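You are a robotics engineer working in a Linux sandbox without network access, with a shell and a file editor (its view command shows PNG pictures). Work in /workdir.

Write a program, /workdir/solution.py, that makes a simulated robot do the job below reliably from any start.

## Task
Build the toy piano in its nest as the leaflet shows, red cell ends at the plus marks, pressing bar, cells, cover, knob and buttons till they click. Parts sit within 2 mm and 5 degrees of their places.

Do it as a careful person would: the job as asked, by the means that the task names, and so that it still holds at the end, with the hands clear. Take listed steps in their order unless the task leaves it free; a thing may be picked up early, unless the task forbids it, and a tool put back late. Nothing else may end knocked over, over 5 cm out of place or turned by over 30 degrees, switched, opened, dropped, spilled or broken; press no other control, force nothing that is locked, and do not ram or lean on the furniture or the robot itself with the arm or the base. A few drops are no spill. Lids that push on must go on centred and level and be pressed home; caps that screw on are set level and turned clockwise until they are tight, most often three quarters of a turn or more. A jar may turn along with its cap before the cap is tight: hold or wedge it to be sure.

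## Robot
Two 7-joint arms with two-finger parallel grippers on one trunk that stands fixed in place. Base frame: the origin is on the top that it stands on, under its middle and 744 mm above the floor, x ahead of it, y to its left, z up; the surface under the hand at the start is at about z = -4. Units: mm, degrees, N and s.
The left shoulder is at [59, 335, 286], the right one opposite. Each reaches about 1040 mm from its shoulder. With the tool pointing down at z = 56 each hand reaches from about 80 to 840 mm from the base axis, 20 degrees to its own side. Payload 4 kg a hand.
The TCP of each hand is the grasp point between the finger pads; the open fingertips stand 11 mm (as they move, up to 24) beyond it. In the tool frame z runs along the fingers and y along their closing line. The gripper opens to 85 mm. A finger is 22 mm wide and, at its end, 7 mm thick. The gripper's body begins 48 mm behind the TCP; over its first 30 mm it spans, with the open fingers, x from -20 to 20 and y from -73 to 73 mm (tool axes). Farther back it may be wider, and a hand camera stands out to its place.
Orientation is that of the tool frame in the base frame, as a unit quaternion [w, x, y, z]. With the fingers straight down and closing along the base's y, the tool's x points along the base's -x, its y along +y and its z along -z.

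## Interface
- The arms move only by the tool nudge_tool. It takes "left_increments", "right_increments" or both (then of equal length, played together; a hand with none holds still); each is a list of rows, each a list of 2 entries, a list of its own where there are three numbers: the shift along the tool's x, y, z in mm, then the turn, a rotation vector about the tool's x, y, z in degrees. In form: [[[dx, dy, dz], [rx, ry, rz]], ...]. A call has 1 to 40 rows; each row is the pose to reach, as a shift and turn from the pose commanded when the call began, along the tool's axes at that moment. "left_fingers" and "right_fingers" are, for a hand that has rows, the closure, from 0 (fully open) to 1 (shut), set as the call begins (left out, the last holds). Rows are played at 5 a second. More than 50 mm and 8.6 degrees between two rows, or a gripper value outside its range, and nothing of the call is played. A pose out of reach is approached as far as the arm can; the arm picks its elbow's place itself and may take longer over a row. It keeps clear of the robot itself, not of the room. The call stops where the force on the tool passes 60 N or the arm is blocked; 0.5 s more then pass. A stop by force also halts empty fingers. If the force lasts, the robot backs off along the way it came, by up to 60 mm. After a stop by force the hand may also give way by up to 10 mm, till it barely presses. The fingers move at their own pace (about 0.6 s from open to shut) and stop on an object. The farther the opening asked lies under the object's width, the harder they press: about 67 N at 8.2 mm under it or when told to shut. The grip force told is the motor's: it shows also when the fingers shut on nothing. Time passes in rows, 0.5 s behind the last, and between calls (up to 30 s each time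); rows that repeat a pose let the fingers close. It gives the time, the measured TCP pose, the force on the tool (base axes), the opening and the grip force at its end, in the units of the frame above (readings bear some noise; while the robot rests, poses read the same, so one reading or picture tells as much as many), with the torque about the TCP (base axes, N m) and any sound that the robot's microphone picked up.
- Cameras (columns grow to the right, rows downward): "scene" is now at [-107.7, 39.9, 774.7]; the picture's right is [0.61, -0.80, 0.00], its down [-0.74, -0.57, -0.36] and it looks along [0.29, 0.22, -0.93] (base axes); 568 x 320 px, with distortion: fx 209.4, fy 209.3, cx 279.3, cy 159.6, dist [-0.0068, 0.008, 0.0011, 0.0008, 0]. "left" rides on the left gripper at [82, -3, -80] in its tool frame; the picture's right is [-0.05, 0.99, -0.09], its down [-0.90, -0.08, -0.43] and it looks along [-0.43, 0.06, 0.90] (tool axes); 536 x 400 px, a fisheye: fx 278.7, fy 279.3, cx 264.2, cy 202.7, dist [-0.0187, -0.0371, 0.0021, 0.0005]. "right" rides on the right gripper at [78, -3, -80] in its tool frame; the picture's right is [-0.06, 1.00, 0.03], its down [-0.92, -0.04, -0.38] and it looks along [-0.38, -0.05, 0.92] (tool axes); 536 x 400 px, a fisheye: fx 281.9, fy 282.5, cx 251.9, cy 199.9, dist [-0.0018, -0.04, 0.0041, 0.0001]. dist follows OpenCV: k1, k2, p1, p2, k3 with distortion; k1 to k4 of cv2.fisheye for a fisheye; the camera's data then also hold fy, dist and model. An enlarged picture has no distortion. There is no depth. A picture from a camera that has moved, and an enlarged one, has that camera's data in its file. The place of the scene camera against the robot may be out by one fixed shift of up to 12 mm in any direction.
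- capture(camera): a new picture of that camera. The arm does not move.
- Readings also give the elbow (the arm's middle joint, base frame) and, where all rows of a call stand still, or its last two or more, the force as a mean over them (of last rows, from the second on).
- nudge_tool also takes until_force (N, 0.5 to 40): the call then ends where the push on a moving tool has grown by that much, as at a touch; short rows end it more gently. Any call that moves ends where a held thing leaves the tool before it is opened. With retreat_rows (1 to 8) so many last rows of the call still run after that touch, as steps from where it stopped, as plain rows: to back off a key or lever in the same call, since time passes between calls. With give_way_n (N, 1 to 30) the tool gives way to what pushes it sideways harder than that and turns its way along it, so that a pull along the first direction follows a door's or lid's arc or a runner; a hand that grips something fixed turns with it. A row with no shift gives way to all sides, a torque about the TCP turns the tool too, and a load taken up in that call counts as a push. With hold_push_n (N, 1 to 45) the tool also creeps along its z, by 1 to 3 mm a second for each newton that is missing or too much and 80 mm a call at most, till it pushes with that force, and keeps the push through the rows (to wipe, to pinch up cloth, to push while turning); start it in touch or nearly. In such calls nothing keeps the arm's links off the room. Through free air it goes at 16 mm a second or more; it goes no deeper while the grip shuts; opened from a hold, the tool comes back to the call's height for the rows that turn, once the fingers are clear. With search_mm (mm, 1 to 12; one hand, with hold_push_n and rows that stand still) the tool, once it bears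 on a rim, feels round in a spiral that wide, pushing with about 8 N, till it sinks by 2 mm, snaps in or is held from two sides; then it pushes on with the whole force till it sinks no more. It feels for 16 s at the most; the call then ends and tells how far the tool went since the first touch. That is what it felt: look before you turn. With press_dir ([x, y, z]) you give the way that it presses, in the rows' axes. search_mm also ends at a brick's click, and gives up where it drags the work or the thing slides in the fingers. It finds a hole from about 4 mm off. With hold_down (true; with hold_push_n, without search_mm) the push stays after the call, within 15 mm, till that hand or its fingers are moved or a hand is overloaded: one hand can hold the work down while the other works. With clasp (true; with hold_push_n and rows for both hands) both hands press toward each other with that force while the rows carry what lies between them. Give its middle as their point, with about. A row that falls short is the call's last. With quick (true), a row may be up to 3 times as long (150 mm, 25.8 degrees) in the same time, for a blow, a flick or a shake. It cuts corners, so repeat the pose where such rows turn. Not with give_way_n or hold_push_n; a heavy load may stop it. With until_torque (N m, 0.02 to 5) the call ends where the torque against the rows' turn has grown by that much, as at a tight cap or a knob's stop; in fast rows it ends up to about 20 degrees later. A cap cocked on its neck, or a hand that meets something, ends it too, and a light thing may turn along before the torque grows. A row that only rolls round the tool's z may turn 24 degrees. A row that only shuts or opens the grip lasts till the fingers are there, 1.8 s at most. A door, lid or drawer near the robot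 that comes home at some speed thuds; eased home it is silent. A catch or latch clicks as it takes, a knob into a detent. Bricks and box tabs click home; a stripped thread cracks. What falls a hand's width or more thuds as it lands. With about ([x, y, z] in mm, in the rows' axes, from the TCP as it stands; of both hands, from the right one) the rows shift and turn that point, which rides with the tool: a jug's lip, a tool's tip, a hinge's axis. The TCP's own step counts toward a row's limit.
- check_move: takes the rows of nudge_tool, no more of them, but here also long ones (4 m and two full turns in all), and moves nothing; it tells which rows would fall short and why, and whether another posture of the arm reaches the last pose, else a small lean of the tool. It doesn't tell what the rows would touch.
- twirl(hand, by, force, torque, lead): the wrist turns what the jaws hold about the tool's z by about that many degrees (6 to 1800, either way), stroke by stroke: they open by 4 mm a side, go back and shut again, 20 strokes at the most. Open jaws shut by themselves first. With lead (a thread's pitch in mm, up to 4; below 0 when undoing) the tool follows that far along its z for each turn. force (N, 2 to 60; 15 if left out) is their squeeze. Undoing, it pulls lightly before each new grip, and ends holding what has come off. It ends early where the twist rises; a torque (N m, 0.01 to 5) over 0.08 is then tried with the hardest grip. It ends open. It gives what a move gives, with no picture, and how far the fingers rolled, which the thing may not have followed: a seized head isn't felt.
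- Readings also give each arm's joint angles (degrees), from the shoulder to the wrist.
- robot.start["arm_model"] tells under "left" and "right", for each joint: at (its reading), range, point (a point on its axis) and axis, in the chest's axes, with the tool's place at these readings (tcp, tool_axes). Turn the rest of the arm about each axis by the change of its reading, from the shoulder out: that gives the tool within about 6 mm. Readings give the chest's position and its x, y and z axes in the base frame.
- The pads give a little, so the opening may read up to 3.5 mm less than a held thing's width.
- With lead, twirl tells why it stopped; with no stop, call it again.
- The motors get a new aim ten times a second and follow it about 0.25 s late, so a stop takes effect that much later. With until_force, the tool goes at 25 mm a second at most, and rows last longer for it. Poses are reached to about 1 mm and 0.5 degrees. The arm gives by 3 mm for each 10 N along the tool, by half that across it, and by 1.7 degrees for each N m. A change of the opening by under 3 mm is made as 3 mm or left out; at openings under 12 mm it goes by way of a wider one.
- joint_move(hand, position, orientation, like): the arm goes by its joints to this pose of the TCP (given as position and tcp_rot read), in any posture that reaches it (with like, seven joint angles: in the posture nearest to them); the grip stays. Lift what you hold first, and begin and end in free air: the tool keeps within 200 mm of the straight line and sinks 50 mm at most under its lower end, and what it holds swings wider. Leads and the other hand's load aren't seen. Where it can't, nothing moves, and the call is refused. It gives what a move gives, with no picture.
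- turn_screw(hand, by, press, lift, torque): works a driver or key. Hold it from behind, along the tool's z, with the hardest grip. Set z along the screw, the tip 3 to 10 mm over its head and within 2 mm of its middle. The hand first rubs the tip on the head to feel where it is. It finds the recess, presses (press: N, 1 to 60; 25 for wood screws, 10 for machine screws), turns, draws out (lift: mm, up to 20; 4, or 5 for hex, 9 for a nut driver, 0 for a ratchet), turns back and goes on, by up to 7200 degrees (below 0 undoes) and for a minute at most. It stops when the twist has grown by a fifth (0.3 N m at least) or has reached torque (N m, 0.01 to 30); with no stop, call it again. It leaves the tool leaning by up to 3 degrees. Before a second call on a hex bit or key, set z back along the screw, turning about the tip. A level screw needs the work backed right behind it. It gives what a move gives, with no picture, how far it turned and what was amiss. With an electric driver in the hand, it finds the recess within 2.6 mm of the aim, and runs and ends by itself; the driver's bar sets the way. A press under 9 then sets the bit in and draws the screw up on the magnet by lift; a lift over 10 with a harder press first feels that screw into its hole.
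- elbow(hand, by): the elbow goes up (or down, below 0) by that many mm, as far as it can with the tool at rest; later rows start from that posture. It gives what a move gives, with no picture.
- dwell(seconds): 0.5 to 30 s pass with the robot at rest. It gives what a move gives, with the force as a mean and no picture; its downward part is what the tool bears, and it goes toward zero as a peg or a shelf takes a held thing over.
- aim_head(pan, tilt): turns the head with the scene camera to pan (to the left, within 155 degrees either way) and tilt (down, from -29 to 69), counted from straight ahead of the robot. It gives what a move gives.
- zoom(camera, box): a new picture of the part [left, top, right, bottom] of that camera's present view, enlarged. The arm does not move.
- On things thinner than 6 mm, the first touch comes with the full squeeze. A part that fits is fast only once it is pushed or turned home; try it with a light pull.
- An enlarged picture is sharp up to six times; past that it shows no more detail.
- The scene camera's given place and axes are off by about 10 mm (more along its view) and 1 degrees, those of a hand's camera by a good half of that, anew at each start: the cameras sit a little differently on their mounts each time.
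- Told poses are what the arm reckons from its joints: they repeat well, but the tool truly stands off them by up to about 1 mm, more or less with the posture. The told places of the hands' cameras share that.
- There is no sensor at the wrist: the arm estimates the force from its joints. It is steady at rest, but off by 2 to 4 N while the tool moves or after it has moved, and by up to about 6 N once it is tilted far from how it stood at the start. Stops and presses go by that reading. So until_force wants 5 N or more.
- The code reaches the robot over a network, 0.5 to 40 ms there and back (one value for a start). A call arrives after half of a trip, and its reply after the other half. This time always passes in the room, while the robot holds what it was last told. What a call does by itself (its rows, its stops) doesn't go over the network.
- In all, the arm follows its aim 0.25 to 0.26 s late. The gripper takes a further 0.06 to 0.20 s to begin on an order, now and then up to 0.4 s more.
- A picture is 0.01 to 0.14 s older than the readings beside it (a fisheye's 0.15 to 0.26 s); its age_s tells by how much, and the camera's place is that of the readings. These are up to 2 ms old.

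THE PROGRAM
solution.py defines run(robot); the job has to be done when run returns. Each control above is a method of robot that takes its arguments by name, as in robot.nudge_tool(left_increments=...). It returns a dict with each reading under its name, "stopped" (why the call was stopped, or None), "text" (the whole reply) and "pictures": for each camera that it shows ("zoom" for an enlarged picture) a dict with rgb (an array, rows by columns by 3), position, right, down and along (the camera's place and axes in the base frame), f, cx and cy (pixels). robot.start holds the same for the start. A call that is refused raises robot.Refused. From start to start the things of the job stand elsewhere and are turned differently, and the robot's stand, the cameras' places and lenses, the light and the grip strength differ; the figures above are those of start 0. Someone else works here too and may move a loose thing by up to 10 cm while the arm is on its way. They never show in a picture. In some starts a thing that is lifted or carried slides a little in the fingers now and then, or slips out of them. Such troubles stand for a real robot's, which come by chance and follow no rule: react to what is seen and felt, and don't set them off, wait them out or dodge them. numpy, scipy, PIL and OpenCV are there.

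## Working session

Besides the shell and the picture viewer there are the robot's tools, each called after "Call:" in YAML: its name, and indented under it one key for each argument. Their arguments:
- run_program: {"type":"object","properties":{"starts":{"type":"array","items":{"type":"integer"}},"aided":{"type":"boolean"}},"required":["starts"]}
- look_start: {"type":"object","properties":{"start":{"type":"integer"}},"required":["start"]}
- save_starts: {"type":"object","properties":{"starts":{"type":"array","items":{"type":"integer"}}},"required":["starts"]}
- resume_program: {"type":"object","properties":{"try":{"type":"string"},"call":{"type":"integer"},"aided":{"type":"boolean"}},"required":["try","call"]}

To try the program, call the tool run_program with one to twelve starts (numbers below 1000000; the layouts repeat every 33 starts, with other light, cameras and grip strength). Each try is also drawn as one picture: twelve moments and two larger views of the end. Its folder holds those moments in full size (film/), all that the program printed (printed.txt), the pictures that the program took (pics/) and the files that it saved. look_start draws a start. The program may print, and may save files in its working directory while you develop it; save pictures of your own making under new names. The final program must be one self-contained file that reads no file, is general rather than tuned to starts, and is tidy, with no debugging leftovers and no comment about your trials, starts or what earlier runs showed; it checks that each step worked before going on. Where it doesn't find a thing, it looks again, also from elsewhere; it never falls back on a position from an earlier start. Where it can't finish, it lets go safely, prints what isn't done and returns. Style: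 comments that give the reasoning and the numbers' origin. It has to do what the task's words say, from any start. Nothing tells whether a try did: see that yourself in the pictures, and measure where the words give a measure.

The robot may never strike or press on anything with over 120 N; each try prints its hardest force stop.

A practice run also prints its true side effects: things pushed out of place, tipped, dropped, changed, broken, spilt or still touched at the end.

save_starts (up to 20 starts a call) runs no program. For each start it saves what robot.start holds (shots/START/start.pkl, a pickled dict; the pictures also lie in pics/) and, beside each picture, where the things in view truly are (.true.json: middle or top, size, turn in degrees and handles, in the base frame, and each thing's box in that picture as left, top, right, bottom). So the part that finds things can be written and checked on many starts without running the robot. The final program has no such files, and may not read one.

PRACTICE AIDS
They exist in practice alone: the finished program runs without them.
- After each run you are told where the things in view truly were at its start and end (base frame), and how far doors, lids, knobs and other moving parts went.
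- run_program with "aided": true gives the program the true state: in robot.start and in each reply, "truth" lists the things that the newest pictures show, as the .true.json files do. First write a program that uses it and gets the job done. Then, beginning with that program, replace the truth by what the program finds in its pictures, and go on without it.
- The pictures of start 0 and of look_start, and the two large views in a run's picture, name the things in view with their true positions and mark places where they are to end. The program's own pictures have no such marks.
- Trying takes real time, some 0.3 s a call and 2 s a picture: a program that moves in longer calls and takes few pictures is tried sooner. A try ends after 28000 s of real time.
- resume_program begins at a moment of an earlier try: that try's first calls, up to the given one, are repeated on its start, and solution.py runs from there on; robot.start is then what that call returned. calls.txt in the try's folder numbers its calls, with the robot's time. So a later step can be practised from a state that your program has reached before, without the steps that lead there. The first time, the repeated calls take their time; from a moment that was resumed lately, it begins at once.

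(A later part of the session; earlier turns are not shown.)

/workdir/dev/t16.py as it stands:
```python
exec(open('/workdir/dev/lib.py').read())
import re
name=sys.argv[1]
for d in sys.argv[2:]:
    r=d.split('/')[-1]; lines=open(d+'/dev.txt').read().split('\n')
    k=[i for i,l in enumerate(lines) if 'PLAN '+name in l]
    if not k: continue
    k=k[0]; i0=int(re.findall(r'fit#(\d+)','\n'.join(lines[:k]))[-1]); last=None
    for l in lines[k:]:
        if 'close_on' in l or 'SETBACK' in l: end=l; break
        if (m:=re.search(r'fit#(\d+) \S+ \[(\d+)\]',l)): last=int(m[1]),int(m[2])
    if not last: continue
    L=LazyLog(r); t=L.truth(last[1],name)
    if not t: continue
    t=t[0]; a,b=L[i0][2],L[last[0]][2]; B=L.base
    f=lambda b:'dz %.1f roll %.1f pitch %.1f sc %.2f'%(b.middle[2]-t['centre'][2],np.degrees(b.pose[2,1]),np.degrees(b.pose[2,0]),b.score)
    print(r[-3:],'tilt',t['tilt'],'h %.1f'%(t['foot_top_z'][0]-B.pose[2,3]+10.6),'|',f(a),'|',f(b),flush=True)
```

Call:
run_program:
  starts: [233,234,235,236,237,238,239,240,245,261,262]
  aided: true

```text
start 233: the program ran to its end; ended at 1197 s after 672 calls; force stops 0; side effects: none; picture: runs/046_start233/film.png
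truly, at the start (base frame, mm): contact board middle [419.0, -106.0, 10.0], turned -86.0 degrees; dome strip middle [473.0, -110.0, 11.0], turned -94.0 degrees; red piano key middle [222.0, 404.0, 3.0], turned 110.0 degrees; orange piano key middle [333.0, 257.0, 6.0], turned 100.0 degrees; yellow piano key middle [268.0, 195.0, 6.0], turned 106.0 degrees; green piano key middle [431.0, 260.0, 6.0], turned 8.0 degrees; teal piano key middle [344.0, 131.0, 6.0], turned -109.0 degrees; blue piano key middle [587.0, 209.0, 3.0], turned 154.0 degrees; purple piano key middle [396.0, 380.0, 6.0], turned -79.0 degrees; pink piano key middle [182.0, 128.0, 3.0], turned 23.0 degrees; large speaker middle [445.0, -556.0, 2.0], turned 63.0 degrees; key bar middle [512.0, -128.0, 13.0], turned 79.0 degrees; dry cell middle [358.0, -311.0, 12.0], turned 87.0 degrees; dry cell middle [353.0, -397.0, 12.0], turned 87.0 degrees; dry cell middle [275.0, -543.0, 3.0], turned -38.0 degrees; piano cover middle [182.0, -415.0, 19.0], turned -97.0 degrees
truly, at the end (base frame, mm): contact board middle [233.0, -92.0, 9.0], turned -94.0 degrees; dome strip middle [233.0, -92.0, 15.0], turned 86.0 degrees; red piano key middle [267.0, 1.0, 26.0], turned -94.0 degrees; orange piano key middle [265.0, -25.0, 26.0], turned -95.0 degrees; yellow piano key middle [263.0, -53.0, 26.0], turned -94.0 degrees; green piano key middle [261.0, -80.0, 26.0], turned -94.0 degrees; teal piano key middle [259.0, -108.0, 26.0], turned -95.0 degrees; blue piano key middle [257.0, -135.0, 26.0], turned -94.0 degrees; purple piano key middle [255.0, -162.0, 26.0], turned -94.0 degrees; pink piano key middle [253.0, -189.0, 26.0], turned -95.0 degrees; key bar middle [303.0, -97.0, 36.0], turned 86.0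 degrees; dry cell middle [338.0, -171.0, 18.0], turned -94.0 degrees; dry cell middle [346.0, -65.0, 18.0], turned -94.0 degrees; piano cover middle [323.0, -99.0, 45.0], turned -94.0 degrees; volume knob middle [324.0, -191.0, 52.0], turned 66.0 degrees; red tune button middle [293.0, -57.0, 52.0], turned 178.0 degrees
blue key: it does not lie as it was seen
The piano is built.

start 234: the program ran to its end; ended at 1516 s after 800 calls; force stops 0; side effects: none; picture: runs/046_start234/film.png
truly, at the start (base frame, mm): contact board middle [443.0, -94.0, 11.0], turned 100.0 degrees; dome strip middle [492.0, -82.0, 12.0], turned -79.0 degrees; red piano key middle [503.0, 311.0, 4.0], turned 1.0 degrees; orange piano key middle [324.0, 430.0, 4.0], turned -96.0 degrees; yellow piano key middle [374.0, 244.0, 8.0], turned 101.0 degrees; green piano key middle [232.0, 186.0, 8.0], turned 81.0 degrees; teal piano key middle [425.0, 151.0, 8.0], turned 49.0 degrees; blue piano key middle [555.0, 234.0, 4.0], turned 97.0 degrees; purple piano key middle [363.0, 324.0, 8.0], turned 64.0 degrees; pink piano key middle [317.0, 122.0, 8.0], turned -91.0 degrees; large speaker middle [646.0, -389.0, 3.0], turned -147.0 degrees; key bar middle [555.0, -75.0, 9.0], turned 97.0 degrees; dry cell middle [449.0, -302.0, 10.0], turned 108.0 degrees; dry cell middle [461.0, -434.0, 10.0], turned 19.0 degrees; dry cell middle [494.0, -515.0, 10.0], turned -152.0 degrees; piano cover middle [244.0, -470.0, 21.0], turned 114.0 degrees
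truly, at the end (base frame, mm): contact board middle [253.0, -128.0, 11.0], turned -79.0 degrees; dome strip middle [253.0, -128.0, 17.0], turned 101.0 degrees; red piano key middle [262.0, -24.0, 28.0], turned -79.0 degrees; orange piano key middle [268.0, -52.0, 28.0], turned -79.0 degrees; yellow piano key middle [272.0, -81.0, 28.0], turned -79.0 degrees; green piano key middle [278.0, -109.0, 28.0], turned -79.0 degrees; teal piano key middle [283.0, -137.0, 28.0], turned -79.0 degrees; blue piano key middle [289.0, -165.0, 28.0], turned -79.0 degrees; purple piano key middle [294.0, -193.0, 28.0], turned -79.0 degrees; pink piano key middle [300.0, -221.0, 28.0], turned -80.0 degrees; large speaker middle [346.0, -10.0, 14.0], turned -138.0 degrees; key bar middle [325.0, -114.0, 38.0], turned 101.0 degrees; dry cell middle [380.0, -178.0, 20.0], turned -78.0 degrees; dry cell middle [370.0, -124.0, 19.0], turned -79.0 degrees; dry cell middle [359.0, -70.0, 19.0], turned -79.0 degrees; piano cover middle [345.0, -110.0, 48.0], turned -79.0 degrees
speaker: it slipped out of the fingers
cell 1: it slipped out of the fingers
cell 1: it is not where it was thought to be
cell 1: the fingers met something beside it
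cell 3: the fingers met something beside it
The piano is built.

start 235: the program ran to its end; ended at 1052 s after 615 calls; force stops 0; side effects: none; picture: runs/046_start235/film.png
truly, at the start (base frame, mm): contact board middle [486.0, 157.0, 13.0], turned 76.0 degrees; dome strip middle [533.0, 146.0, 14.0], turned -100.0 degrees; red piano key middle [662.0, 421.0, 6.0], turned -80.0 degrees; orange piano key middle [529.0, 673.0, 6.0], turned 103.0 degrees; yellow piano key middle [475.0, 387.0, 10.0], turned 67.0 degrees; green piano key middle [493.0, 430.0, 10.0], turned -123.0 degrees; teal piano key middle [224.0, 319.0, 6.0], turned -23.0 degrees; blue piano key middle [429.0, 578.0, 10.0], turned 56.0 degrees; purple piano key middle [375.0, 385.0, 10.0], turned -120.0 degrees; pink piano key middle [434.0, 508.0, 10.0], turned -105.0 degrees; large speaker middle [290.0, -22.0, 5.0], turned 96.0 degrees; key bar middle [578.0, 114.0, 16.0], turned 72.0 degrees; dry cell middle [451.0, -138.0, 12.0], turned 40.0 degrees; dry cell middle [347.0, -140.0, 6.0], turned 7.0 degrees; dry cell middle [338.0, -273.0, 12.0], turned -51.0 degrees; piano cover middle [148.0, -119.0, 23.0], turned -90.0 degrees
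truly, at the end (base frame, mm): contact board middle [293.0, 189.0, 13.0], turned 80.0 degrees; dome strip middle [293.0, 189.0, 19.0], turned -100.0 degrees; red piano key middle [339.0, 283.0, 30.0], turned -100.0 degrees; orange piano key middle [334.0, 255.0, 30.0], turned -101.0 degrees; yellow piano key middle [328.0, 227.0, 30.0], turned -100.0 degrees; green piano key middle [323.0, 198.0, 30.0], turned -100.0 degrees; teal piano key middle [318.0, 170.0, 30.0], turned -100.0 degrees; blue piano key middle [313.0, 142.0, 30.0], turned -100.0 degrees; purple piano key middle [308.0, 114.0, 30.0], turned -100.0 degrees; pink piano key middle [303.0, 85.0, 30.0], turned -100.0 degrees; large speaker middle [422.0, 265.0, 17.0], turned 131.0 degrees; key bar middle [365.0, 176.0, 41.0], turned 80.0 degrees; dry cell middle [413.0, 205.0, 22.0], turned -101.0 degrees; dry cell middle [393.0, 96.0, 22.0], turned -100.0 degrees; piano cover middle [385.0, 172.0, 50.0], turned -100.0 degrees; volume knob middle [376.0, 76.0, 57.0], turned 34.0 degrees
The piano is built.

start 236: the program ran to its end; ended at 1083 s after 622 calls; force stops 0; side effects: none; picture: runs/046_start236/film.png
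truly, at the start (base frame, mm): contact board middle [510.0, 309.0, 13.0], turned 74.0 degrees; dome strip middle [560.0, 297.0, 14.0], turned -105.0 degrees; red piano key middle [569.0, 519.0, 10.0], turned -132.0 degrees; orange piano key middle [188.0, 508.0, 6.0], turned 152.0 degrees; yellow piano key middle [721.0, 536.0, 6.0], turned -155.0 degrees; green piano key middle [552.0, 795.0, 6.0], turned 70.0 degrees; teal piano key middle [408.0, 576.0, 10.0], turned 179.0 degrees; blue piano key middle [568.0, 627.0, 10.0], turned 64.0 degrees; purple piano key middle [467.0, 726.0, 10.0], turned 146.0 degrees; pink piano key middle [622.0, 682.0, 10.0], turned -122.0 degrees; large speaker middle [259.0, -29.0, 5.0], turned 126.0 degrees; key bar middle [611.0, 300.0, 16.0], turned 75.0 degrees; dry cell middle [429.0, 122.0, 11.0], turned -88.0 degrees; dry cell middle [317.0, 101.0, 6.0], turned 78.0 degrees; dry cell middle [363.0, -35.0, 11.0], turned 93.0 degrees; piano cover middle [173.0, 90.0, 21.0], turned -102.0 degrees
truly, at the end (base frame, mm): contact board middle [337.0, 359.0, 12.0], turned -104.0 degrees; dome strip middle [337.0, 359.0, 17.0], turned 76.0 degrees; red piano key middle [386.0, 443.0, 28.0], turned -103.0 degrees; orange piano key middle [380.0, 417.0, 28.0], turned -104.0 degrees; yellow piano key middle [373.0, 391.0, 28.0], turned -104.0 degrees; green piano key middle [366.0, 365.0, 28.0], turned -104.0 degrees; teal piano key middle [360.0, 340.0, 28.0], turned -104.0 degrees; blue piano key middle [353.0, 314.0, 28.0], turned -105.0 degrees; purple piano key middle [346.0, 288.0, 28.0], turned -104.0 degrees; pink piano key middle [340.0, 263.0, 28.0], turned -104.0 degrees; large speaker middle [462.0, 421.0, 15.0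], turned -22.0 degrees; key bar middle [404.0, 342.0, 38.0], turned 76.0 degrees; dry cell middle [450.0, 366.0, 20.0], turned -105.0 degrees; dry cell middle [424.0, 266.0, 20.0], turned -104.0 degrees; dry cell middle [437.0, 316.0, 20.0], turned -104.0 degrees; piano cover middle [422.0, 338.0, 46.0], turned -104.0 degrees
contact board: it slipped out of the fingers
The piano is built.

start 237: the program ran to its end; ended at 1186 s after 653 calls; force stops 0; side effects: none; picture: runs/046_start237/film.png
truly, at the start (base frame, mm): contact board middle [441.0, -63.0, 8.0], turned -96.0 degrees; dome strip middle [488.0, -67.0, 9.0], turned -92.0 degrees; red piano key middle [382.0, 457.0, 1.0], turned 73.0 degrees; orange piano key middle [307.0, 205.0, 6.0], turned 70.0 degrees; yellow piano key middle [306.0, 315.0, 6.0], turned -115.0 degrees; green piano key middle [588.0, 211.0, 1.0], turned 113.0 degrees; teal piano key middle [160.0, 485.0, 1.0], turned -84.0 degrees; blue piano key middle [430.0, 164.0, 6.0], turned -129.0 degrees; purple piano key middle [54.0, 186.0, 1.0], turned -18.0 degrees; pink piano key middle [77.0, 32.0, 1.0], turned 2.0 degrees; large speaker middle [429.0, -454.0, 7.0], turned 59.0 degrees; key bar middle [532.0, -85.0, 11.0], turned -87.0 degrees; dry cell middle [400.0, -281.0, 12.0], turned -93.0 degrees; dry cell middle [432.0, -345.0, 7.0], turned 178.0 degrees; dry cell middle [382.0, -497.0, 7.0], turned -168.0 degrees; piano cover middle [188.0, -371.0, 18.0], turned -91.0 degrees
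truly, at the end (base frame, mm): contact board middle [244.0, -60.0, 8.0], turned 88.0 degrees; dome strip middle [243.0, -60.0, 15.0], turned 88.0 degrees; red piano key middle [275.0, 40.0, 26.0], turned -92.0 degrees; orange piano key middle [274.0, 11.0, 26.0], turned -92.0 degrees; yellow piano key middle [273.0, -17.0, 26.0], turned -92.0 degrees; green piano key middle [273.0, -47.0, 26.0], turned -91.0 degrees; teal piano key middle [272.0, -75.0, 26.0], turned -92.0 degrees; blue piano key middle [271.0, -104.0, 26.0], turned -92.0 degrees; purple piano key middle [269.0, -133.0, 26.0], turned -92.0 degrees; pink piano key middle [269.0, -161.0, 26.0], turned -92.0 degrees; large speaker middle [361.0, 35.0, 12.0], turned 102.0 degrees; key bar middle [317.0, -62.0, 36.0], turned 88.0 degrees; dry cell middle [361.0, -26.0, 17.0], turned -92.0 degrees; dry cell middle [357.0, -137.0, 17.0], turned -92.0 degrees; dry cell middle [359.0, -82.0, 17.0], turned -91.0 degrees; piano cover middle [338.0, -63.0, 45.0], turned -92.0 degrees
red key: it does not lie as it was seen
The piano is built.

start 238: the program ran to its end; ended at 1208 s after 671 calls; force stops 0; side effects: none; picture: runs/046_start238/film.png
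truly, at the start (base frame, mm): contact board middle [489.0, 164.0, 5.0], turned 74.0 degrees; dome strip middle [532.0, 154.0, 6.0], turned -103.0 degrees; red piano key middle [560.0, 387.0, 2.0], turned -74.0 degrees; orange piano key middle [580.0, 491.0, 2.0], turned 74.0 degrees; yellow piano key middle [397.0, 471.0, 2.0], turned -105.0 degrees; green piano key middle [581.0, 438.0, 2.0], turned 80.0 degrees; teal piano key middle [428.0, 683.0, -2.0], turned -135.0 degrees; blue piano key middle [614.0, 681.0, -2.0], turned 80.0 degrees; purple piano key middle [719.0, 387.0, -2.0], turned -69.0 degrees; pink piano key middle [412.0, 549.0, 2.0], turned -114.0 degrees; large speaker middle [289.0, -256.0, -3.0], turned 168.0 degrees; key bar middle [571.0, 153.0, 8.0], turned 71.0 degrees; dry cell middle [401.0, -51.0, 7.0], turned -100.0 degrees; dry cell middle [387.0, -133.0, 7.0], turned -100.0 degrees; dry cell middle [372.0, -215.0, 7.0], turned -100.0 degrees; piano cover middle [171.0, -116.0, 13.0], turned -105.0 degrees
truly, at the end (base frame, mm): contact board middle [299.0, 208.0, 4.0], turned 77.0 degrees; dome strip middle [298.0, 208.0, 9.0], turned -103.0 degrees; red piano key middle [345.0, 292.0, 20.0], turned -103.0 degrees; orange piano key middle [339.0, 267.0, 20.0], turned -103.0 degrees; yellow piano key middle [333.0, 241.0, 20.0], turned -103.0 degrees; green piano key middle [328.0, 215.0, 20.0], turned -103.0 degrees; teal piano key middle [321.0, 189.0, 20.0], turned -103.0 degrees; blue piano key middle [316.0, 163.0, 20.0], turned -103.0 degrees; purple piano key middle [309.0, 138.0, 20.0], turned -103.0 degrees; pink piano key middle [303.0, 112.0, 20.0], turned -103.0 degrees; key bar middle [365.0, 193.0, 30.0],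 turned -103.0 degrees; dry cell middle [411.0, 217.0, 12.0], turned -104.0 degrees; dry cell middle [399.0, 167.0, 12.0], turned -103.0 degrees; dry cell middle [387.0, 118.0, 12.0], turned -103.0 degrees; piano cover middle [383.0, 188.0, 38.0], turned -103.0 degrees; volume knob middle [371.0, 100.0, 45.0], turned -27.0 degrees
red key: it does not lie as it was seen
key bar: the fingers closed to 3.1 mm with 0 N on a part 13.2 mm wide
The piano is built.

start 239: the program ran to its end; ended at 1164 s after 657 calls; force stops 0; side effects: none; picture: runs/046_start239/film.png
truly, at the start (base frame, mm): contact board middle [441.0, 345.0, 5.0], turned 81.0 degrees; dome strip middle [493.0, 350.0, 6.0], turned -88.0 degrees; red piano key middle [408.0, 712.0, 2.0], turned 3.0 degrees; orange piano key middle [144.0, 751.0, -2.0], turned -165.0 degrees; yellow piano key middle [567.0, 634.0, -2.0], turned 177.0 degrees; green piano key middle [422.0, 876.0, -2.0], turned -87.0 degrees; teal piano key middle [301.0, 679.0, 2.0], turned -86.0 degrees; blue piano key middle [312.0, 621.0, 2.0], turned -75.0 degrees; purple piano key middle [165.0, 560.0, -2.0], turned -16.0 degrees; pink piano key middle [429.0, 598.0, 2.0], turned -38.0 degrees; large speaker middle [497.0, -114.0, 1.0], turned 176.0 degrees; key bar middle [548.0, 346.0, 8.0], turned 91.0 degrees; dry cell middle [419.0, 179.0, -2.0], turned 131.0 degrees; dry cell middle [429.0, 26.0, 4.0], turned 45.0 degrees; dry cell middle [429.0, -115.0, 4.0], turned -43.0 degrees; piano cover middle [165.0, 31.0, 14.0], turned -83.0 degrees
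truly, at the end (base frame, mm): contact board middle [252.0, 343.0, 4.0], turned 92.0 degrees; dome strip middle [252.0, 343.0, 10.0], turned -88.0 degrees; red piano key middle [276.0, 439.0, 21.0], turned -88.0 degrees; orange piano key middle [277.0, 412.0, 21.0], turned -89.0 degrees; yellow piano key middle [278.0, 384.0, 21.0], turned -88.0 degrees; green piano key middle [279.0, 357.0, 21.0], turned -88.0 degrees; teal piano key middle [280.0, 330.0, 21.0], turned -88.0 degrees; blue piano key middle [281.0, 302.0, 21.0], turned -88.0 degrees; purple piano key middle [282.0, 275.0, 21.0], turned -88.0 degrees; pink piano key middle [283.0, 248.0, 21.0], turned -88.0 degrees; large speaker middle [358.0, 440.0, 8.0], turned 44.0 degrees; key bar middle [323.0, 345.0, 31.0], turned -88.0 degrees; dry cell middle [365.0, 276.0, 13.0], turned -88.0 degrees; dry cell middle [362.0, 381.0, 13.0], turned -88.0 degrees; dry cell middle [364.0, 328.0, 13.0], turned -88.0 degrees; piano cover middle [342.0, 345.0, 40.0], turned -88.0 degrees
dome strip: the fingers met something beside it
The piano is built.

start 240: the program ran to its end; ended at 1301 s after 709 calls; force stops 0; side effects: none; picture: runs/046_start240/film.png
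truly, at the start (base frame, mm): contact board middle [423.0, 242.0, 14.0], turned -95.0 degrees; dome strip middle [474.0, 249.0, 16.0], turned -88.0 degrees; red piano key middle [77.0, 537.0, 7.0], turned 18.0 degrees; orange piano key middle [249.0, 537.0, 11.0], turned 123.0 degrees; yellow piano key middle [356.0, 645.0, 11.0], turned -33.0 degrees; green piano key middle [271.0, 452.0, 11.0], turned -68.0 degrees; teal piano key middle [261.0, 639.0, 11.0], turned -118.0 degrees; blue piano key middle [530.0, 540.0, 7.0], turned 148.0 degrees; purple piano key middle [371.0, 486.0, 11.0], turned -130.0 degrees; pink piano key middle [238.0, 755.0, 7.0], turned -64.0 degrees; large speaker middle [584.0, -106.0, 6.0], turned -81.0 degrees; key bar middle [506.0, 228.0, 17.0], turned 93.0 degrees; dry cell middle [379.0, 24.0, 17.0], turned -85.0 degrees; dry cell middle [367.0, -21.0, 13.0], turned 14.0 degrees; dry cell middle [395.0, -153.0, 17.0], turned -85.0 degrees; piano cover middle [171.0, -73.0, 23.0], turned -95.0 degrees
truly, at the end (base frame, mm): contact board middle [231.0, 240.0, 14.0], turned -88.0 degrees; dome strip middle [231.0, 240.0, 19.0], turned -88.0 degrees; red piano key middle [256.0, 340.0, 31.0], turned -88.0 degrees; orange piano key middle [257.0, 311.0, 31.0], turned -88.0 degrees; yellow piano key middle [258.0, 283.0, 31.0], turned -88.0 degrees; green piano key middle [259.0, 255.0, 31.0], turned -88.0 degrees; teal piano key middle [260.0, 227.0, 31.0], turned -88.0 degrees; blue piano key middle [261.0, 199.0, 31.0], turned -88.0 degrees; purple piano key middle [262.0, 170.0, 31.0], turned -87.0 degrees; pink piano key middle [263.0, 142.0, 31.0], turned -87.0 degrees; large speaker middle [339.0, 340.0, 17.0], turned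 -32.0 degrees; key bar middle [304.0, 242.0, 41.0], turned -88.0 degrees; dry cell middle [348.0, 172.0, 22.0], turned -88.0 degrees; dry cell middle [346.0, 226.0, 22.0], turned -88.0 degrees; piano cover middle [324.0, 243.0, 50.0], turned -88.0 degrees; volume knob middle [335.0, 149.0, 57.0], turned -83.0 degrees
The piano is built.

start 245: the program ran to its end; ended at 1541 s after 816 calls; force stops 0; side effects: none; picture: runs/046_start245/film.png
truly, at the start (base frame, mm): contact board middle [434.0, 30.0, 12.0], turned 85.0 degrees; dome strip middle [484.0, 24.0, 13.0], turned -91.0 degrees; red piano key middle [425.0, 419.0, 8.0], turned -80.0 degrees; orange piano key middle [412.0, 463.0, 8.0], turned -102.0 degrees; yellow piano key middle [286.0, 344.0, 8.0], turned 76.0 degrees; green piano key middle [280.0, 477.0, 8.0], turned 99.0 degrees; teal piano key middle [287.0, 417.0, 8.0], turned -88.0 degrees; blue piano key middle [86.0, 189.0, 4.0], turned -45.0 degrees; purple piano key middle [326.0, 281.0, 8.0], turned -95.0 degrees; pink piano key middle [593.0, 304.0, 4.0], turned -133.0 degrees; large speaker middle [547.0, -239.0, 4.0], turned 63.0 degrees; key bar middle [549.0, 19.0, 10.0], turned 93.0 degrees; dry cell middle [417.0, -177.0, 10.0], turned 58.0 degrees; dry cell middle [346.0, -321.0, 10.0], turned 177.0 degrees; dry cell middle [376.0, -403.0, 9.0], turned 65.0 degrees; piano cover middle [226.0, -233.0, 20.0], turned 81.0 degrees
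truly, at the end (base frame, mm): contact board middle [252.0, 53.0, 11.0], turned 87.0 degrees; dome strip middle [252.0, 53.0, 16.0], turned 87.0 degrees; red piano key middle [284.0, 146.0, 27.0], turned -92.0 degrees; orange piano key middle [282.0, 119.0, 27.0], turned -92.0 degrees; yellow piano key middle [281.0, 93.0, 27.0], turned -93.0 degrees; green piano key middle [280.0, 65.0, 27.0], turned -93.0 degrees; teal piano key middle [278.0, 38.0, 27.0], turned -93.0 degrees; blue piano key middle [277.0, 11.0, 27.0], turned -92.0 degrees; purple piano key middle [276.0, -16.0, 27.0], turned -92.0 degrees; pink piano key middle [274.0, -43.0, 27.0], turned -93.0 degrees; large speaker middle [364.0, 141.0, 14.0], turned -125.0 degrees; key bar middle [322.0, 50.0, 37.0], turned -93.0 degrees; dry cell middle [363.0, 83.0, 19.0], turned -93.0 degrees; dry cell middle [360.0, 31.0, 19.0], turned -92.0 degrees; dry cell middle [358.0, -22.0, 19.0], turned -93.0 degrees; piano cover middle [341.0, 49.0, 46.0], turned -93.0 degrees
red key: it does not lie as it was seen
key bar: it slipped out of the fingers
speaker: it slipped out of the fingers
cell 2: it slipped out of the fingers
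The piano is built.

start 261: the program ran to its end; ended at 1197 s after 659 calls; force stops 0; side effects: none; picture: runs/046_start261/film.png
truly, at the start (base frame, mm): contact board middle [470.0, 140.0, 11.0], turned 76.0 degrees; dome strip middle [519.0, 137.0, 12.0], turned -97.0 degrees; red piano key middle [341.0, 510.0, 7.0], turned 21.0 degrees; orange piano key middle [370.0, 349.0, 7.0], turned 98.0 degrees; yellow piano key middle [506.0, 360.0, 7.0], turned 101.0 degrees; green piano key middle [457.0, 431.0, 7.0], turned 149.0 degrees; teal piano key middle [544.0, 671.0, 3.0], turned -64.0 degrees; blue piano key middle [734.0, 372.0, 3.0], turned -114.0 degrees; purple piano key middle [372.0, 434.0, 7.0], turned -83.0 degrees; pink piano key middle [202.0, 350.0, 3.0], turned -179.0 degrees; large speaker middle [583.0, -174.0, 3.0], turned -117.0 degrees; key bar middle [575.0, 121.0, 14.0], turned 87.0 degrees; dry cell middle [436.0, -26.0, 3.0], turned 60.0 degrees; dry cell middle [389.0, -176.0, 13.0], turned 99.0 degrees; dry cell middle [358.0, -297.0, 3.0], turned 102.0 degrees; piano cover middle [196.0, -132.0, 19.0], turned -76.0 degrees
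truly, at the end (base frame, mm): contact board middle [290.0, 172.0, 10.0], turned 82.0 degrees; dome strip middle [290.0, 172.0, 15.0], turned -97.0 degrees; red piano key middle [328.0, 261.0, 26.0], turned -98.0 degrees; orange piano key middle [325.0, 235.0, 26.0], turned -97.0 degrees; yellow piano key middle [321.0, 209.0, 26.0], turned -98.0 degrees; green piano key middle [318.0, 182.0, 26.0], turned -97.0 degrees; teal piano key middle [315.0, 156.0, 26.0], turned -98.0 degrees; blue piano key middle [311.0, 129.0, 26.0], turned -97.0 degrees; purple piano key middle [308.0, 103.0, 26.0], turned -97.0 degrees; pink piano key middle [304.0, 76.0, 26.0], turned -97.0 degrees; large speaker middle [407.0, 249.0, 13.0], turned 143.0 degrees; key bar middle [358.0, 163.0, 35.0], turned -98.0 degrees; dry cell middle [401.0, 192.0, 18.0], turned -97.0 degrees; dry cell middle [394.0, 141.0, 18.0], turned -97.0 degrees; dry cell middle [387.0, 90.0, 18.0], turned -98.0 degrees; piano cover middle [377.0, 161.0, 44.0], turned -98.0 degrees
cell 2: the fingers closed to 20.5 mm with 31 N on a part 13.6 mm wide
The piano is built.

start 262: the program ran to its end; ended at 1516 s after 790 calls; force stops 0; side effects: none; picture: runs/046_start262/film.png
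truly, at the start (base frame, mm): contact board middle [464.0, 333.0, 13.0], turned 88.0 degrees; dome strip middle [508.0, 329.0, 14.0], turned -94.0 degrees; red piano key middle [54.0, 505.0, 6.0], turned 10.0 degrees; orange piano key middle [344.0, 619.0, 10.0], turned -83.0 degrees; yellow piano key middle [364.0, 828.0, 6.0], turned 74.0 degrees; green piano key middle [620.0, 703.0, 6.0], turned -34.0 degrees; teal piano key middle [314.0, 688.0, 10.0], turned 85.0 degrees; blue piano key middle [489.0, 730.0, 10.0], turned -168.0 degrees; purple piano key middle [632.0, 575.0, 6.0], turned 95.0 degrees; pink piano key middle [414.0, 574.0, 10.0], turned 82.0 degrees; large speaker middle [642.0, -96.0, 5.0], turned 98.0 degrees; key bar middle [570.0, 310.0, 11.0], turned 82.0 degrees; dry cell middle [377.0, 107.0, 11.0], turned -14.0 degrees; dry cell middle [382.0, 22.0, 15.0], turned -94.0 degrees; dry cell middle [351.0, -139.0, 6.0], turned 96.0 degrees; piano cover middle [223.0, 59.0, 22.0], turned 71.0 degrees
truly, at the end (base frame, mm): contact board middle [269.0, 346.0, 12.0], turned 86.0 degrees; dome strip middle [269.0, 346.0, 18.0], turned -94.0 degrees; red piano key middle [303.0, 439.0, 29.0], turned -94.0 degrees; orange piano key middle [301.0, 412.0, 29.0], turned -94.0 degrees; yellow piano key middle [299.0, 385.0, 29.0], turned -95.0 degrees; green piano key middle [297.0, 358.0, 29.0], turned -94.0 degrees; teal piano key middle [295.0, 331.0, 29.0], turned -94.0 degrees; blue piano key middle [293.0, 303.0, 29.0], turned -94.0 degrees; purple piano key middle [290.0, 276.0, 29.0], turned -94.0 degrees; pink piano key middle [288.0, 250.0, 29.0], turned -95.0 degrees; large speaker middle [383.0, 431.0, 16.0], turned 17.0 degrees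; key bar middle [338.0, 341.0, 38.0], turned 86.0 degrees; dry cell middle [380.0, 373.0, 21.0], turned -95.0 degrees; dry cell middle [377.0, 321.0, 21.0], turned -94.0 degrees; dry cell middle [373.0, 268.0, 21.0], turned -94.0 degrees; piano cover middle [358.0, 340.0, 47.0], turned -94.0 degrees
dome strip: it slipped out of the fingers
dome strip: it is not where it was thought to be
dome strip: the fingers closed to 12.5 mm with 0 N on a part 15.5 mm wide
red key: it slipped out of the fingers
teal key: it has come to lie off its seat
The piano is built.
```

```bash
cd /workdir && ls runs/046_start233 | grep -v "^ck" ; ls runs/046_start233/film; python3 dev/t16.py 'key bar' runs/046_* 2>&1 | cut -c1-170
```

```text
calls.txt
dev.txt
film
film.png
log.pkl
pics
printed.txt
solution.py
00_0s.png
01_40s.png
02_84s.png
03_131s.png
04_189s.png
05_269s.png
06_418s.png
07_578s.png
08_756s.png
09_886s.png
10_1037s.png
11_1197s.png
233 tilt 0 h 12.8 | dz 1.4 roll 0.0 pitch -0.1 sc 0.80 | dz 0.8 roll 0.0 pitch -0.1 sc 0.92
234 tilt 4 h -0.2 | dz 7.9 roll -0.0 pitch -5.1 sc 0.74 | dz -0.2 roll 0.0 pitch -3.6 sc 0.93
235 tilt 0 h 11.7 | dz 1.3 roll 0.0 pitch -0.1 sc 0.72 | dz 1.4 roll 0.0 pitch -0.2 sc 0.93
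236 tilt 0 h 13.6 | dz -0.7 roll 0.0 pitch -0.1 sc 0.87 | dz -2.3 roll 0.0 pitch 0.8 sc 0.82
237 tilt 0 h 12.2 | dz 0.1 roll 0.0 pitch -0.2 sc 0.76 | dz 0.4 roll 0.0 pitch 0.1 sc 0.94
238 tilt 0 h 12.8 | dz 24.2 roll -0.0 pitch 0.1 sc 0.54 | dz 7.1 roll -0.0 pitch 4.1 sc 0.67
239 tilt 0 h 13.7 | dz -0.8 roll -0.0 pitch -0.2 sc 0.93 | dz -0.8 roll -0.0 pitch -0.3 sc 0.96
240 tilt 0 h 12.9 | dz 0.4 roll -0.0 pitch 0.2 sc 0.74 | dz 0.5 roll 0.0 pitch 0.2 sc 0.88
245 tilt 5 h -0.1 | dz -0.7 roll -0.0 pitch 4.0 sc 0.92 | dz -0.7 roll -0.0 pitch 4.1 sc 0.94
261 tilt 0 h 13.8 | dz -1.1 roll 0.0 pitch 0.1 sc 0.83 | dz -1.5 roll 0.2 pitch 0.1 sc 0.85
262 tilt 4 h -0.7 | dz 0.1 roll 0.0 pitch -4.2 sc 0.86 | dz 0.2 roll 0.1 pitch -4.0 sc 0.81
```

```bash
cd /workdir && cat dev/t16.py; for r in 238 234; do awk '/TRY.*key bar/{p=1} /PLAN key bar/{if(p){print; exit}} p' runs/046_start$r/dev.txt | grep -vE "nudge" | grep -vE "best_fit<best_fit.*n [0-9]{1,2} d" | sed -E 's/ +/ /g' | cut -c1-150 | head -14; done; cat src/d_vision.py | sed -n 150,299p
```

```text
exec(open('/workdir/dev/lib.py').read())
import re
name=sys.argv[1]
for d in sys.argv[2:]:
    r=d.split('/')[-1]; lines=open(d+'/dev.txt').read().split('\n')
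    k=[i for i,l in enumerate(lines) if 'PLAN '+name in l]
    if not k: continue
    k=k[0]; i0=int(re.findall(r'fit#(\d+)','\n'.join(lines[:k]))[-1]); last=None
    for l in lines[k:]:
        if 'close_on' in l or 'SETBACK' in l: end=l; break
        if (m:=re.search(r'fit#(\d+) \S+ \[(\d+)\]',l)): last=int(m[1]),int(m[2])
    if not last: continue
    L=LazyLog(r); t=L.truth(last[1],name)
    if not t: continue
    t=t[0]; a,b=L[i0][2],L[last[0]][2]; B=L.base
    f=lambda b:'dz %.1f roll %.1f pitch %.1f sc %.2f'%(b.middle[2]-t['centre'][2],np.degrees(b.pose[2,1]),np.degrees(b.pose[2,0]),b.score)
    print(r[-3:],'tilt',t['tilt'],'h %.1f'%(t['foot_top_z'][0]-B.pose[2,3]+10.6),'|',f(a),'|',f(b),flush=True)
 649.4 TRY ck371 key bar 
 654.2 view 125 left look_from<inspect<advance
 654.2 spot 125 key bar 0.45[570 154] 0.34[570 154] 0.47[570 154]
 654.2 spot 125 key bar 0.45[570 154] 0.34[570 154]
 654.2 fit#343 best_fit<best_fit<inspect [125] sc 0.65 n 388 d [-8.11 -3.22 6.04] [-12.12 -13.48 -0.64] s 0.941
 654.2 fit#365 best_fit<best_fit<inspect [125] sc 0.67 n 388 d [-1.29 -1.07 6.14] [ 3.61 -4.17 -0.72] s 0.941
 665.1 c375 elbow l travel<look_from<look_across 0 p [446.4, 138.8, 161.6] F [-0.3, -0.5, 0.5] o 85.2 0.1 q [65, 22, 21, 141, -61, -27, 18] {'left han
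 666.3 view 126 left look_from<look_across<inspect
 666.3 fit#367 look_across<inspect<advance [125, 126] sc 0.52 n 776 d [ 1.19 -1.16 11.95] [-0.08 -0.07 -0.78] s 0.941
 666.3 fit#368 best_fit<best_fit<look_across [125, 126] sc 0.52 n 776 d [-0.24 0.02 0.09] [ 0.07 0.02 -0.02] s 0.941
 666.3 fit#369 best_fit<best_fit<look_across [125, 126] sc 0.09 n 124 d [0.33 0. 0. ] [0. 0. 0.] s 0.941
 666.3 fit#370 best_fit<best_fit<look_across [125, 126] sc 0.09 n 124 d [ 0.04 -0.01 0. ] [0. 0. 0.] s 0.941
 666.3 fit#371 best_fit<best_fit<look_across [125, 126] sc 0.13 n 124 d [ 0.18 -0.06 0. ] [0. 0. 0.] s 0.941
 666.3 fit#372 best_fit<best_fit<look_across [125, 126] sc 0.15 n 124 d [-0.29 -0.13 0. ] [0. 0. 0.] s 0.941
 693.8 TRY ck389 key bar 
 698.4 view 122 right look_from<inspect<advance
 698.4 spot 122 key bar 0.62[554 -74] 0.53[554 -74] 0.53[554 -74] 0.69[554 -73]
 698.4 spot 122 cover 0.21[495 -93]
 698.4 spot 122 key bar 0.62[554 -74] 0.58[554 -74] 0.57[554 -74] 0.53[554 -74]
 698.4 fit#321 best_fit<best_fit<inspect [122] sc 0.93 n 392 d [ 0.43 -0.45 -4.18] [-4.1 -0.34 0.01] s 1.025
 698.4 fit#343 best_fit<best_fit<inspect [122] sc 0.93 n 384 d [ 0.53 -0.04 0.64] [-0. 0.84 -0.01] s 1.025
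 709.5 c393 elbow r travel<look_from<look_across 0 p [431.8, -77.2, 153.3] F [0.8, -1.0, 0.0] o 85.3 0.0 q [94, 32, 48, 135, -71, -14, 17] {'right han
 710.6 view 123 right look_from<look_across<inspect
 710.6 fit#345 look_across<inspect<advance [122, 123] sc 0.72 n 776 d [-0.81 0.04 6.28] [-0. 4.99 0.05] s 1.025
 710.6 fit#346 best_fit<best_fit<look_across [122, 123] sc 0.73 n 776 d [ 0.44 -0.03 -0.13] [-0.16 0.11 -0.01] s 1.025
 710.6 fit#347 best_fit<best_fit<look_across [122, 123] sc 0.13 n 124 d [-0.67 0.02 -0. ] [0. 0. 0.] s 1.025
 710.6 fit#348 best_fit<best_fit<look_across [122, 123] sc 0.21 n 124 d [ 0.63 -0.01 0. ] [0. 0. 0.] s 1.025
 710.6 fit#349 best_fit<best_fit<look_across [122, 123] sc 0.25 n 124 d [ 0.07 -0.01 -0. ] [0. 0. 0.] s 1.025
    uv, depth = view.project(body.world(points))
    index = np.flatnonzero(facing & view.shows(uv) & (depth > 20))
    index = index[~body.shape.hides(points[index], eye)]
    index = index[~view.blocked(body.world(points[index]), others)]
    along = view.project(body.world(points[index] + 0.1 * body.shape.rows[index, 3:6]))[0] - uv[index]
    lengthwise = np.linalg.norm(along, axis=1) * depth[index] / view.f > 0.025
    index, along = index[lengthwise], unit(along[lengthwise])
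    return Edges(view, index, points[index], uv[index], along[:, ::-1] * (1, -1), depth[index] / view.f)


def find_edges(edges, reach, keep=6):
    """Notes the sharpest colour steps within reach (mm) across each edge point."""
    half = int(np.clip(reach / np.median(edges.mm_per_px), 3, 70)) + 2
    steps = np.arange(-half, half + 1)
    line = edges.uv[:, None] + steps[None, :, None] * edges.normal[:, None]
    along = (edges.normal[:, ::-1] * (1, -1))[:, None]
    profile = sum(sample(edges.view.smooth, line + along * k) for k in (-1.2, 0, 1.2)) / 3
    slope = np.linalg.norm(profile[:, 2:] - profile[:, :-2], axis=2) / 2
    before, middle, after = slope[:, :-2], slope[:, 1:-1], slope[:, 2:]
    peaks = np.where((middle >= before) & (middle > after), middle, 0)
    where = steps[2:-2] + 0.5 * (before - after) / np.minimum(before - 2 * middle + after, -1e-6) * (peaks > 0)
    best = np.argsort(-peaks, axis=1)[:, :keep]
    edges.offsets = np.take_along_axis(where, best, axis=1)
    peaks = np.take_along_axis(peaks, best, axis=1)
    edges.strength = peaks ** 4 / (peaks ** 4 + edges.view.grain ** 4) * (0.6 + 0.4 * peaks / (peaks + 10))
    return edges


def nearest_edges(edges, moved, width):
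    """For each point, the miss (mm) to its likeliest edge, and that edge's weight."""
    miss = (edges.offsets - moved[:, None]) * edges.mm_per_px[:, None]
    width = np.maximum(width, 0.7 * edges.mm_per_px)[:, None]
    weight = edges.strength * np.exp(-0.5 * (miss / width) ** 2)
    best = np.argmax(weight, axis=1)[:, None]
    return np.take_along_axis(miss, best, 1)[:, 0], np.take_along_axis(weight, best, 1)[:, 0]


def nudged(body, x):
    """The body shifted and turned along its pivot's axes, and scaled."""
    move = body.pivot @ shift(x[:3]) @ turn(x[3:6]) @ inv(body.pivot)
    return replace(body, pose=body.pose @ move, scale=body.scale + x[6])


def centred(body):
    return replace(body, pivot=shift(body.shape.corners().mean(0) * body.scale))


def sighted(body, view):
    """The body with its pivot's z along the line of sight, the direction in which that view tells its place least."""
    axes = shift(body.middle) @ toward(view.eye - body.middle) @ turn(Z * yaw_of(body.pose))
    return replace(body, pivot=inv(body.pose) @ axes)


def turned(body, attitude):
    """The body turned about its own middle."""
    middle = centred(body).pivot
    return replace(body, pose=body.pose @ middle @ attitude @ inv(middle))


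def rescaled(body, view, scale):
    """The body at another scale, and so much nearer or farther that it looks the same."""
    return replace(body.carried(shift((body.pose[:3, 3] - view.eye) * (scale / body.scale - 1))), scale=scale)


def fit(body, views, doubt, others=(), search=None, widths=(1.2, 0.6, 0.3, 0.2)):
    """Moves the body until its edges lie on those of the views.

    doubt: how far its x, y, z, three turns and scale may be off (0: not at all).
    search: ranges of the same seven values to be tried out in full beforehand.
    """
    doubt = np.array(doubt, float)
    free = np.flatnonzero(doubt)
    x = np.zeros(7)

    def gather(reach):
        here = nudged(body, x)
        found = [visible_edges(here, view, others) for view in views]
        found = [find_edges(e, reach) for e in found if len(e.index) > 3]
        slopes = [np.column_stack([e.moved(nudged(body, x + 1e-3 * row)) for row in np.eye(7)]) * 1e3
                  for e in found]
        return found, slopes

    if search is not None:
        tries = np.array(list(itertools.product(*[np.atleast_1d(r) for r in search])), np.float32)
        found, slopes = gather(1.0)
        if found:
            reach = max(np.percentile((np.abs(J) @ np.abs(tries).max(0)) * e.mm_per_px, 90)
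                        for e, J in zip(found, slopes))
            x = tries[np.argmax(sum(votes(find_edges(e, reach + 1, 12), J, tries, widths[0] * 0.6)
                                    for e, J in zip(found, slopes)))].astype(float)
    for width in widths:
        found, slopes = gather(2.5 * width)
        if not found:
            return replace(body, score=0.0, count=0)
        J = np.vstack([J * e.mm_per_px[:, None] for e, J in zip(found, slopes)])[:, free]
        # An edge is placed to about a pixel, and neighbouring points err alike: hence 0.3 mm at best.
        noise = np.concatenate([np.hypot(0.3, 1.5 * e.mm_per_px) for e in found])
        begin = x.copy()
        for _ in range(5):
            pairs = [nearest_edges(e, S @ (x - begin), width) for e, S in zip(found, slopes)]
            miss, weight = (np.concatenate(a) for a in zip(*pairs))
            weighted = J.T * (weight / noise ** 2)
            normal = weighted @ J + np.diag(doubt[free] ** -2)
            x[free] += np.linalg.solve(normal, weighted @ miss - x[free] / doubt[free] ** 2)
    return replace(nudged(body, x), score=float(np.mean(np.minimum(weight / 0.4, 1))), count=len(weight))


def votes(edges, slopes, tries, width):
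    """For each small move to be tried, how well the edge points would then meet the picture's edges."""
    some = slice(None, None, max(1, len(edges.index) // 250))
    steps = np.arange(-72, 73)
    width = np.maximum(width / edges.mm_per_px[some], 1.0)[:, None, None]
    table = np.max(edges.strength[some, :, None]
                   * np.exp(-0.5 * ((edges.offsets[some, :, None] - steps) / width) ** 2), axis=1)
    total = np.zeros(len(tries))
    for row, slope in zip(table, slopes[some].astype(np.float32)):
        total += row[np.clip(np.rint(tries @ slope).astype(int) + 72, 0, 144)]
    return total


def closeness(edges, moves, width):
    """From 0 to 1, how near each edge point comes to an edge that runs its way, for moves by (point, u or v, try)."""
    u, v = np.clip(edges.uv[..., None] + moves + 0.5, 0, edges.view.size[:, None] - 1).astype(int).swapaxes(0, 1)
    direction = np.rint(np.arctan2(edges.normal[:, 1:], edges.normal[:, :1]) * 8 / np.pi).astype(int) % 8
    return 1 / (1 + (edges.view.edge_distances[direction, v, u] * edges.mm_per_px[:, None] / width) ** 2)


def shaken(body, views, spread):
    """A random search that closes in on the best match. It is coarser than a fit, but reaches much farther.

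    spread: the likely errors of the body's x, y, z and three turns.
    """
    chance = np.random.default_rng(0)
    sparse = replace(body, shape=body.shape.only(slice(None, None, 1 + len(body.shape.rows) // 200)))
    found = [visible_edges(sparse, view) for view in views]
    slopes = [np.stack([e.view.project(nudged(body, row).world(e.points))[0] - e.uv for row in np.eye(7)[:6]], axis=-1)
              for e in found]
    best = np.zeros((1, 6))
    for share, width in ((1, 3), (0.45, 2), (0.2, 1.2), (0.08, 0.8)):
        tries = chance.choice(best, 1200) + chance.normal(size=(1200, 6)) * spread * share
        total = sum(closeness(e, slope @ tries.T, width).sum(0) for e, slope in zip(found, slopes))
        best = tries[np.argsort(-total)[:15]]
    return replace(nudged(body, np.append(best[0], 0)), score=total.max() / (1 + sum(len(e.index) for e in found)))


def span(reach, step):
    count = int(round(reach / step))
    return np.arange(-count, count + 1) * step
```

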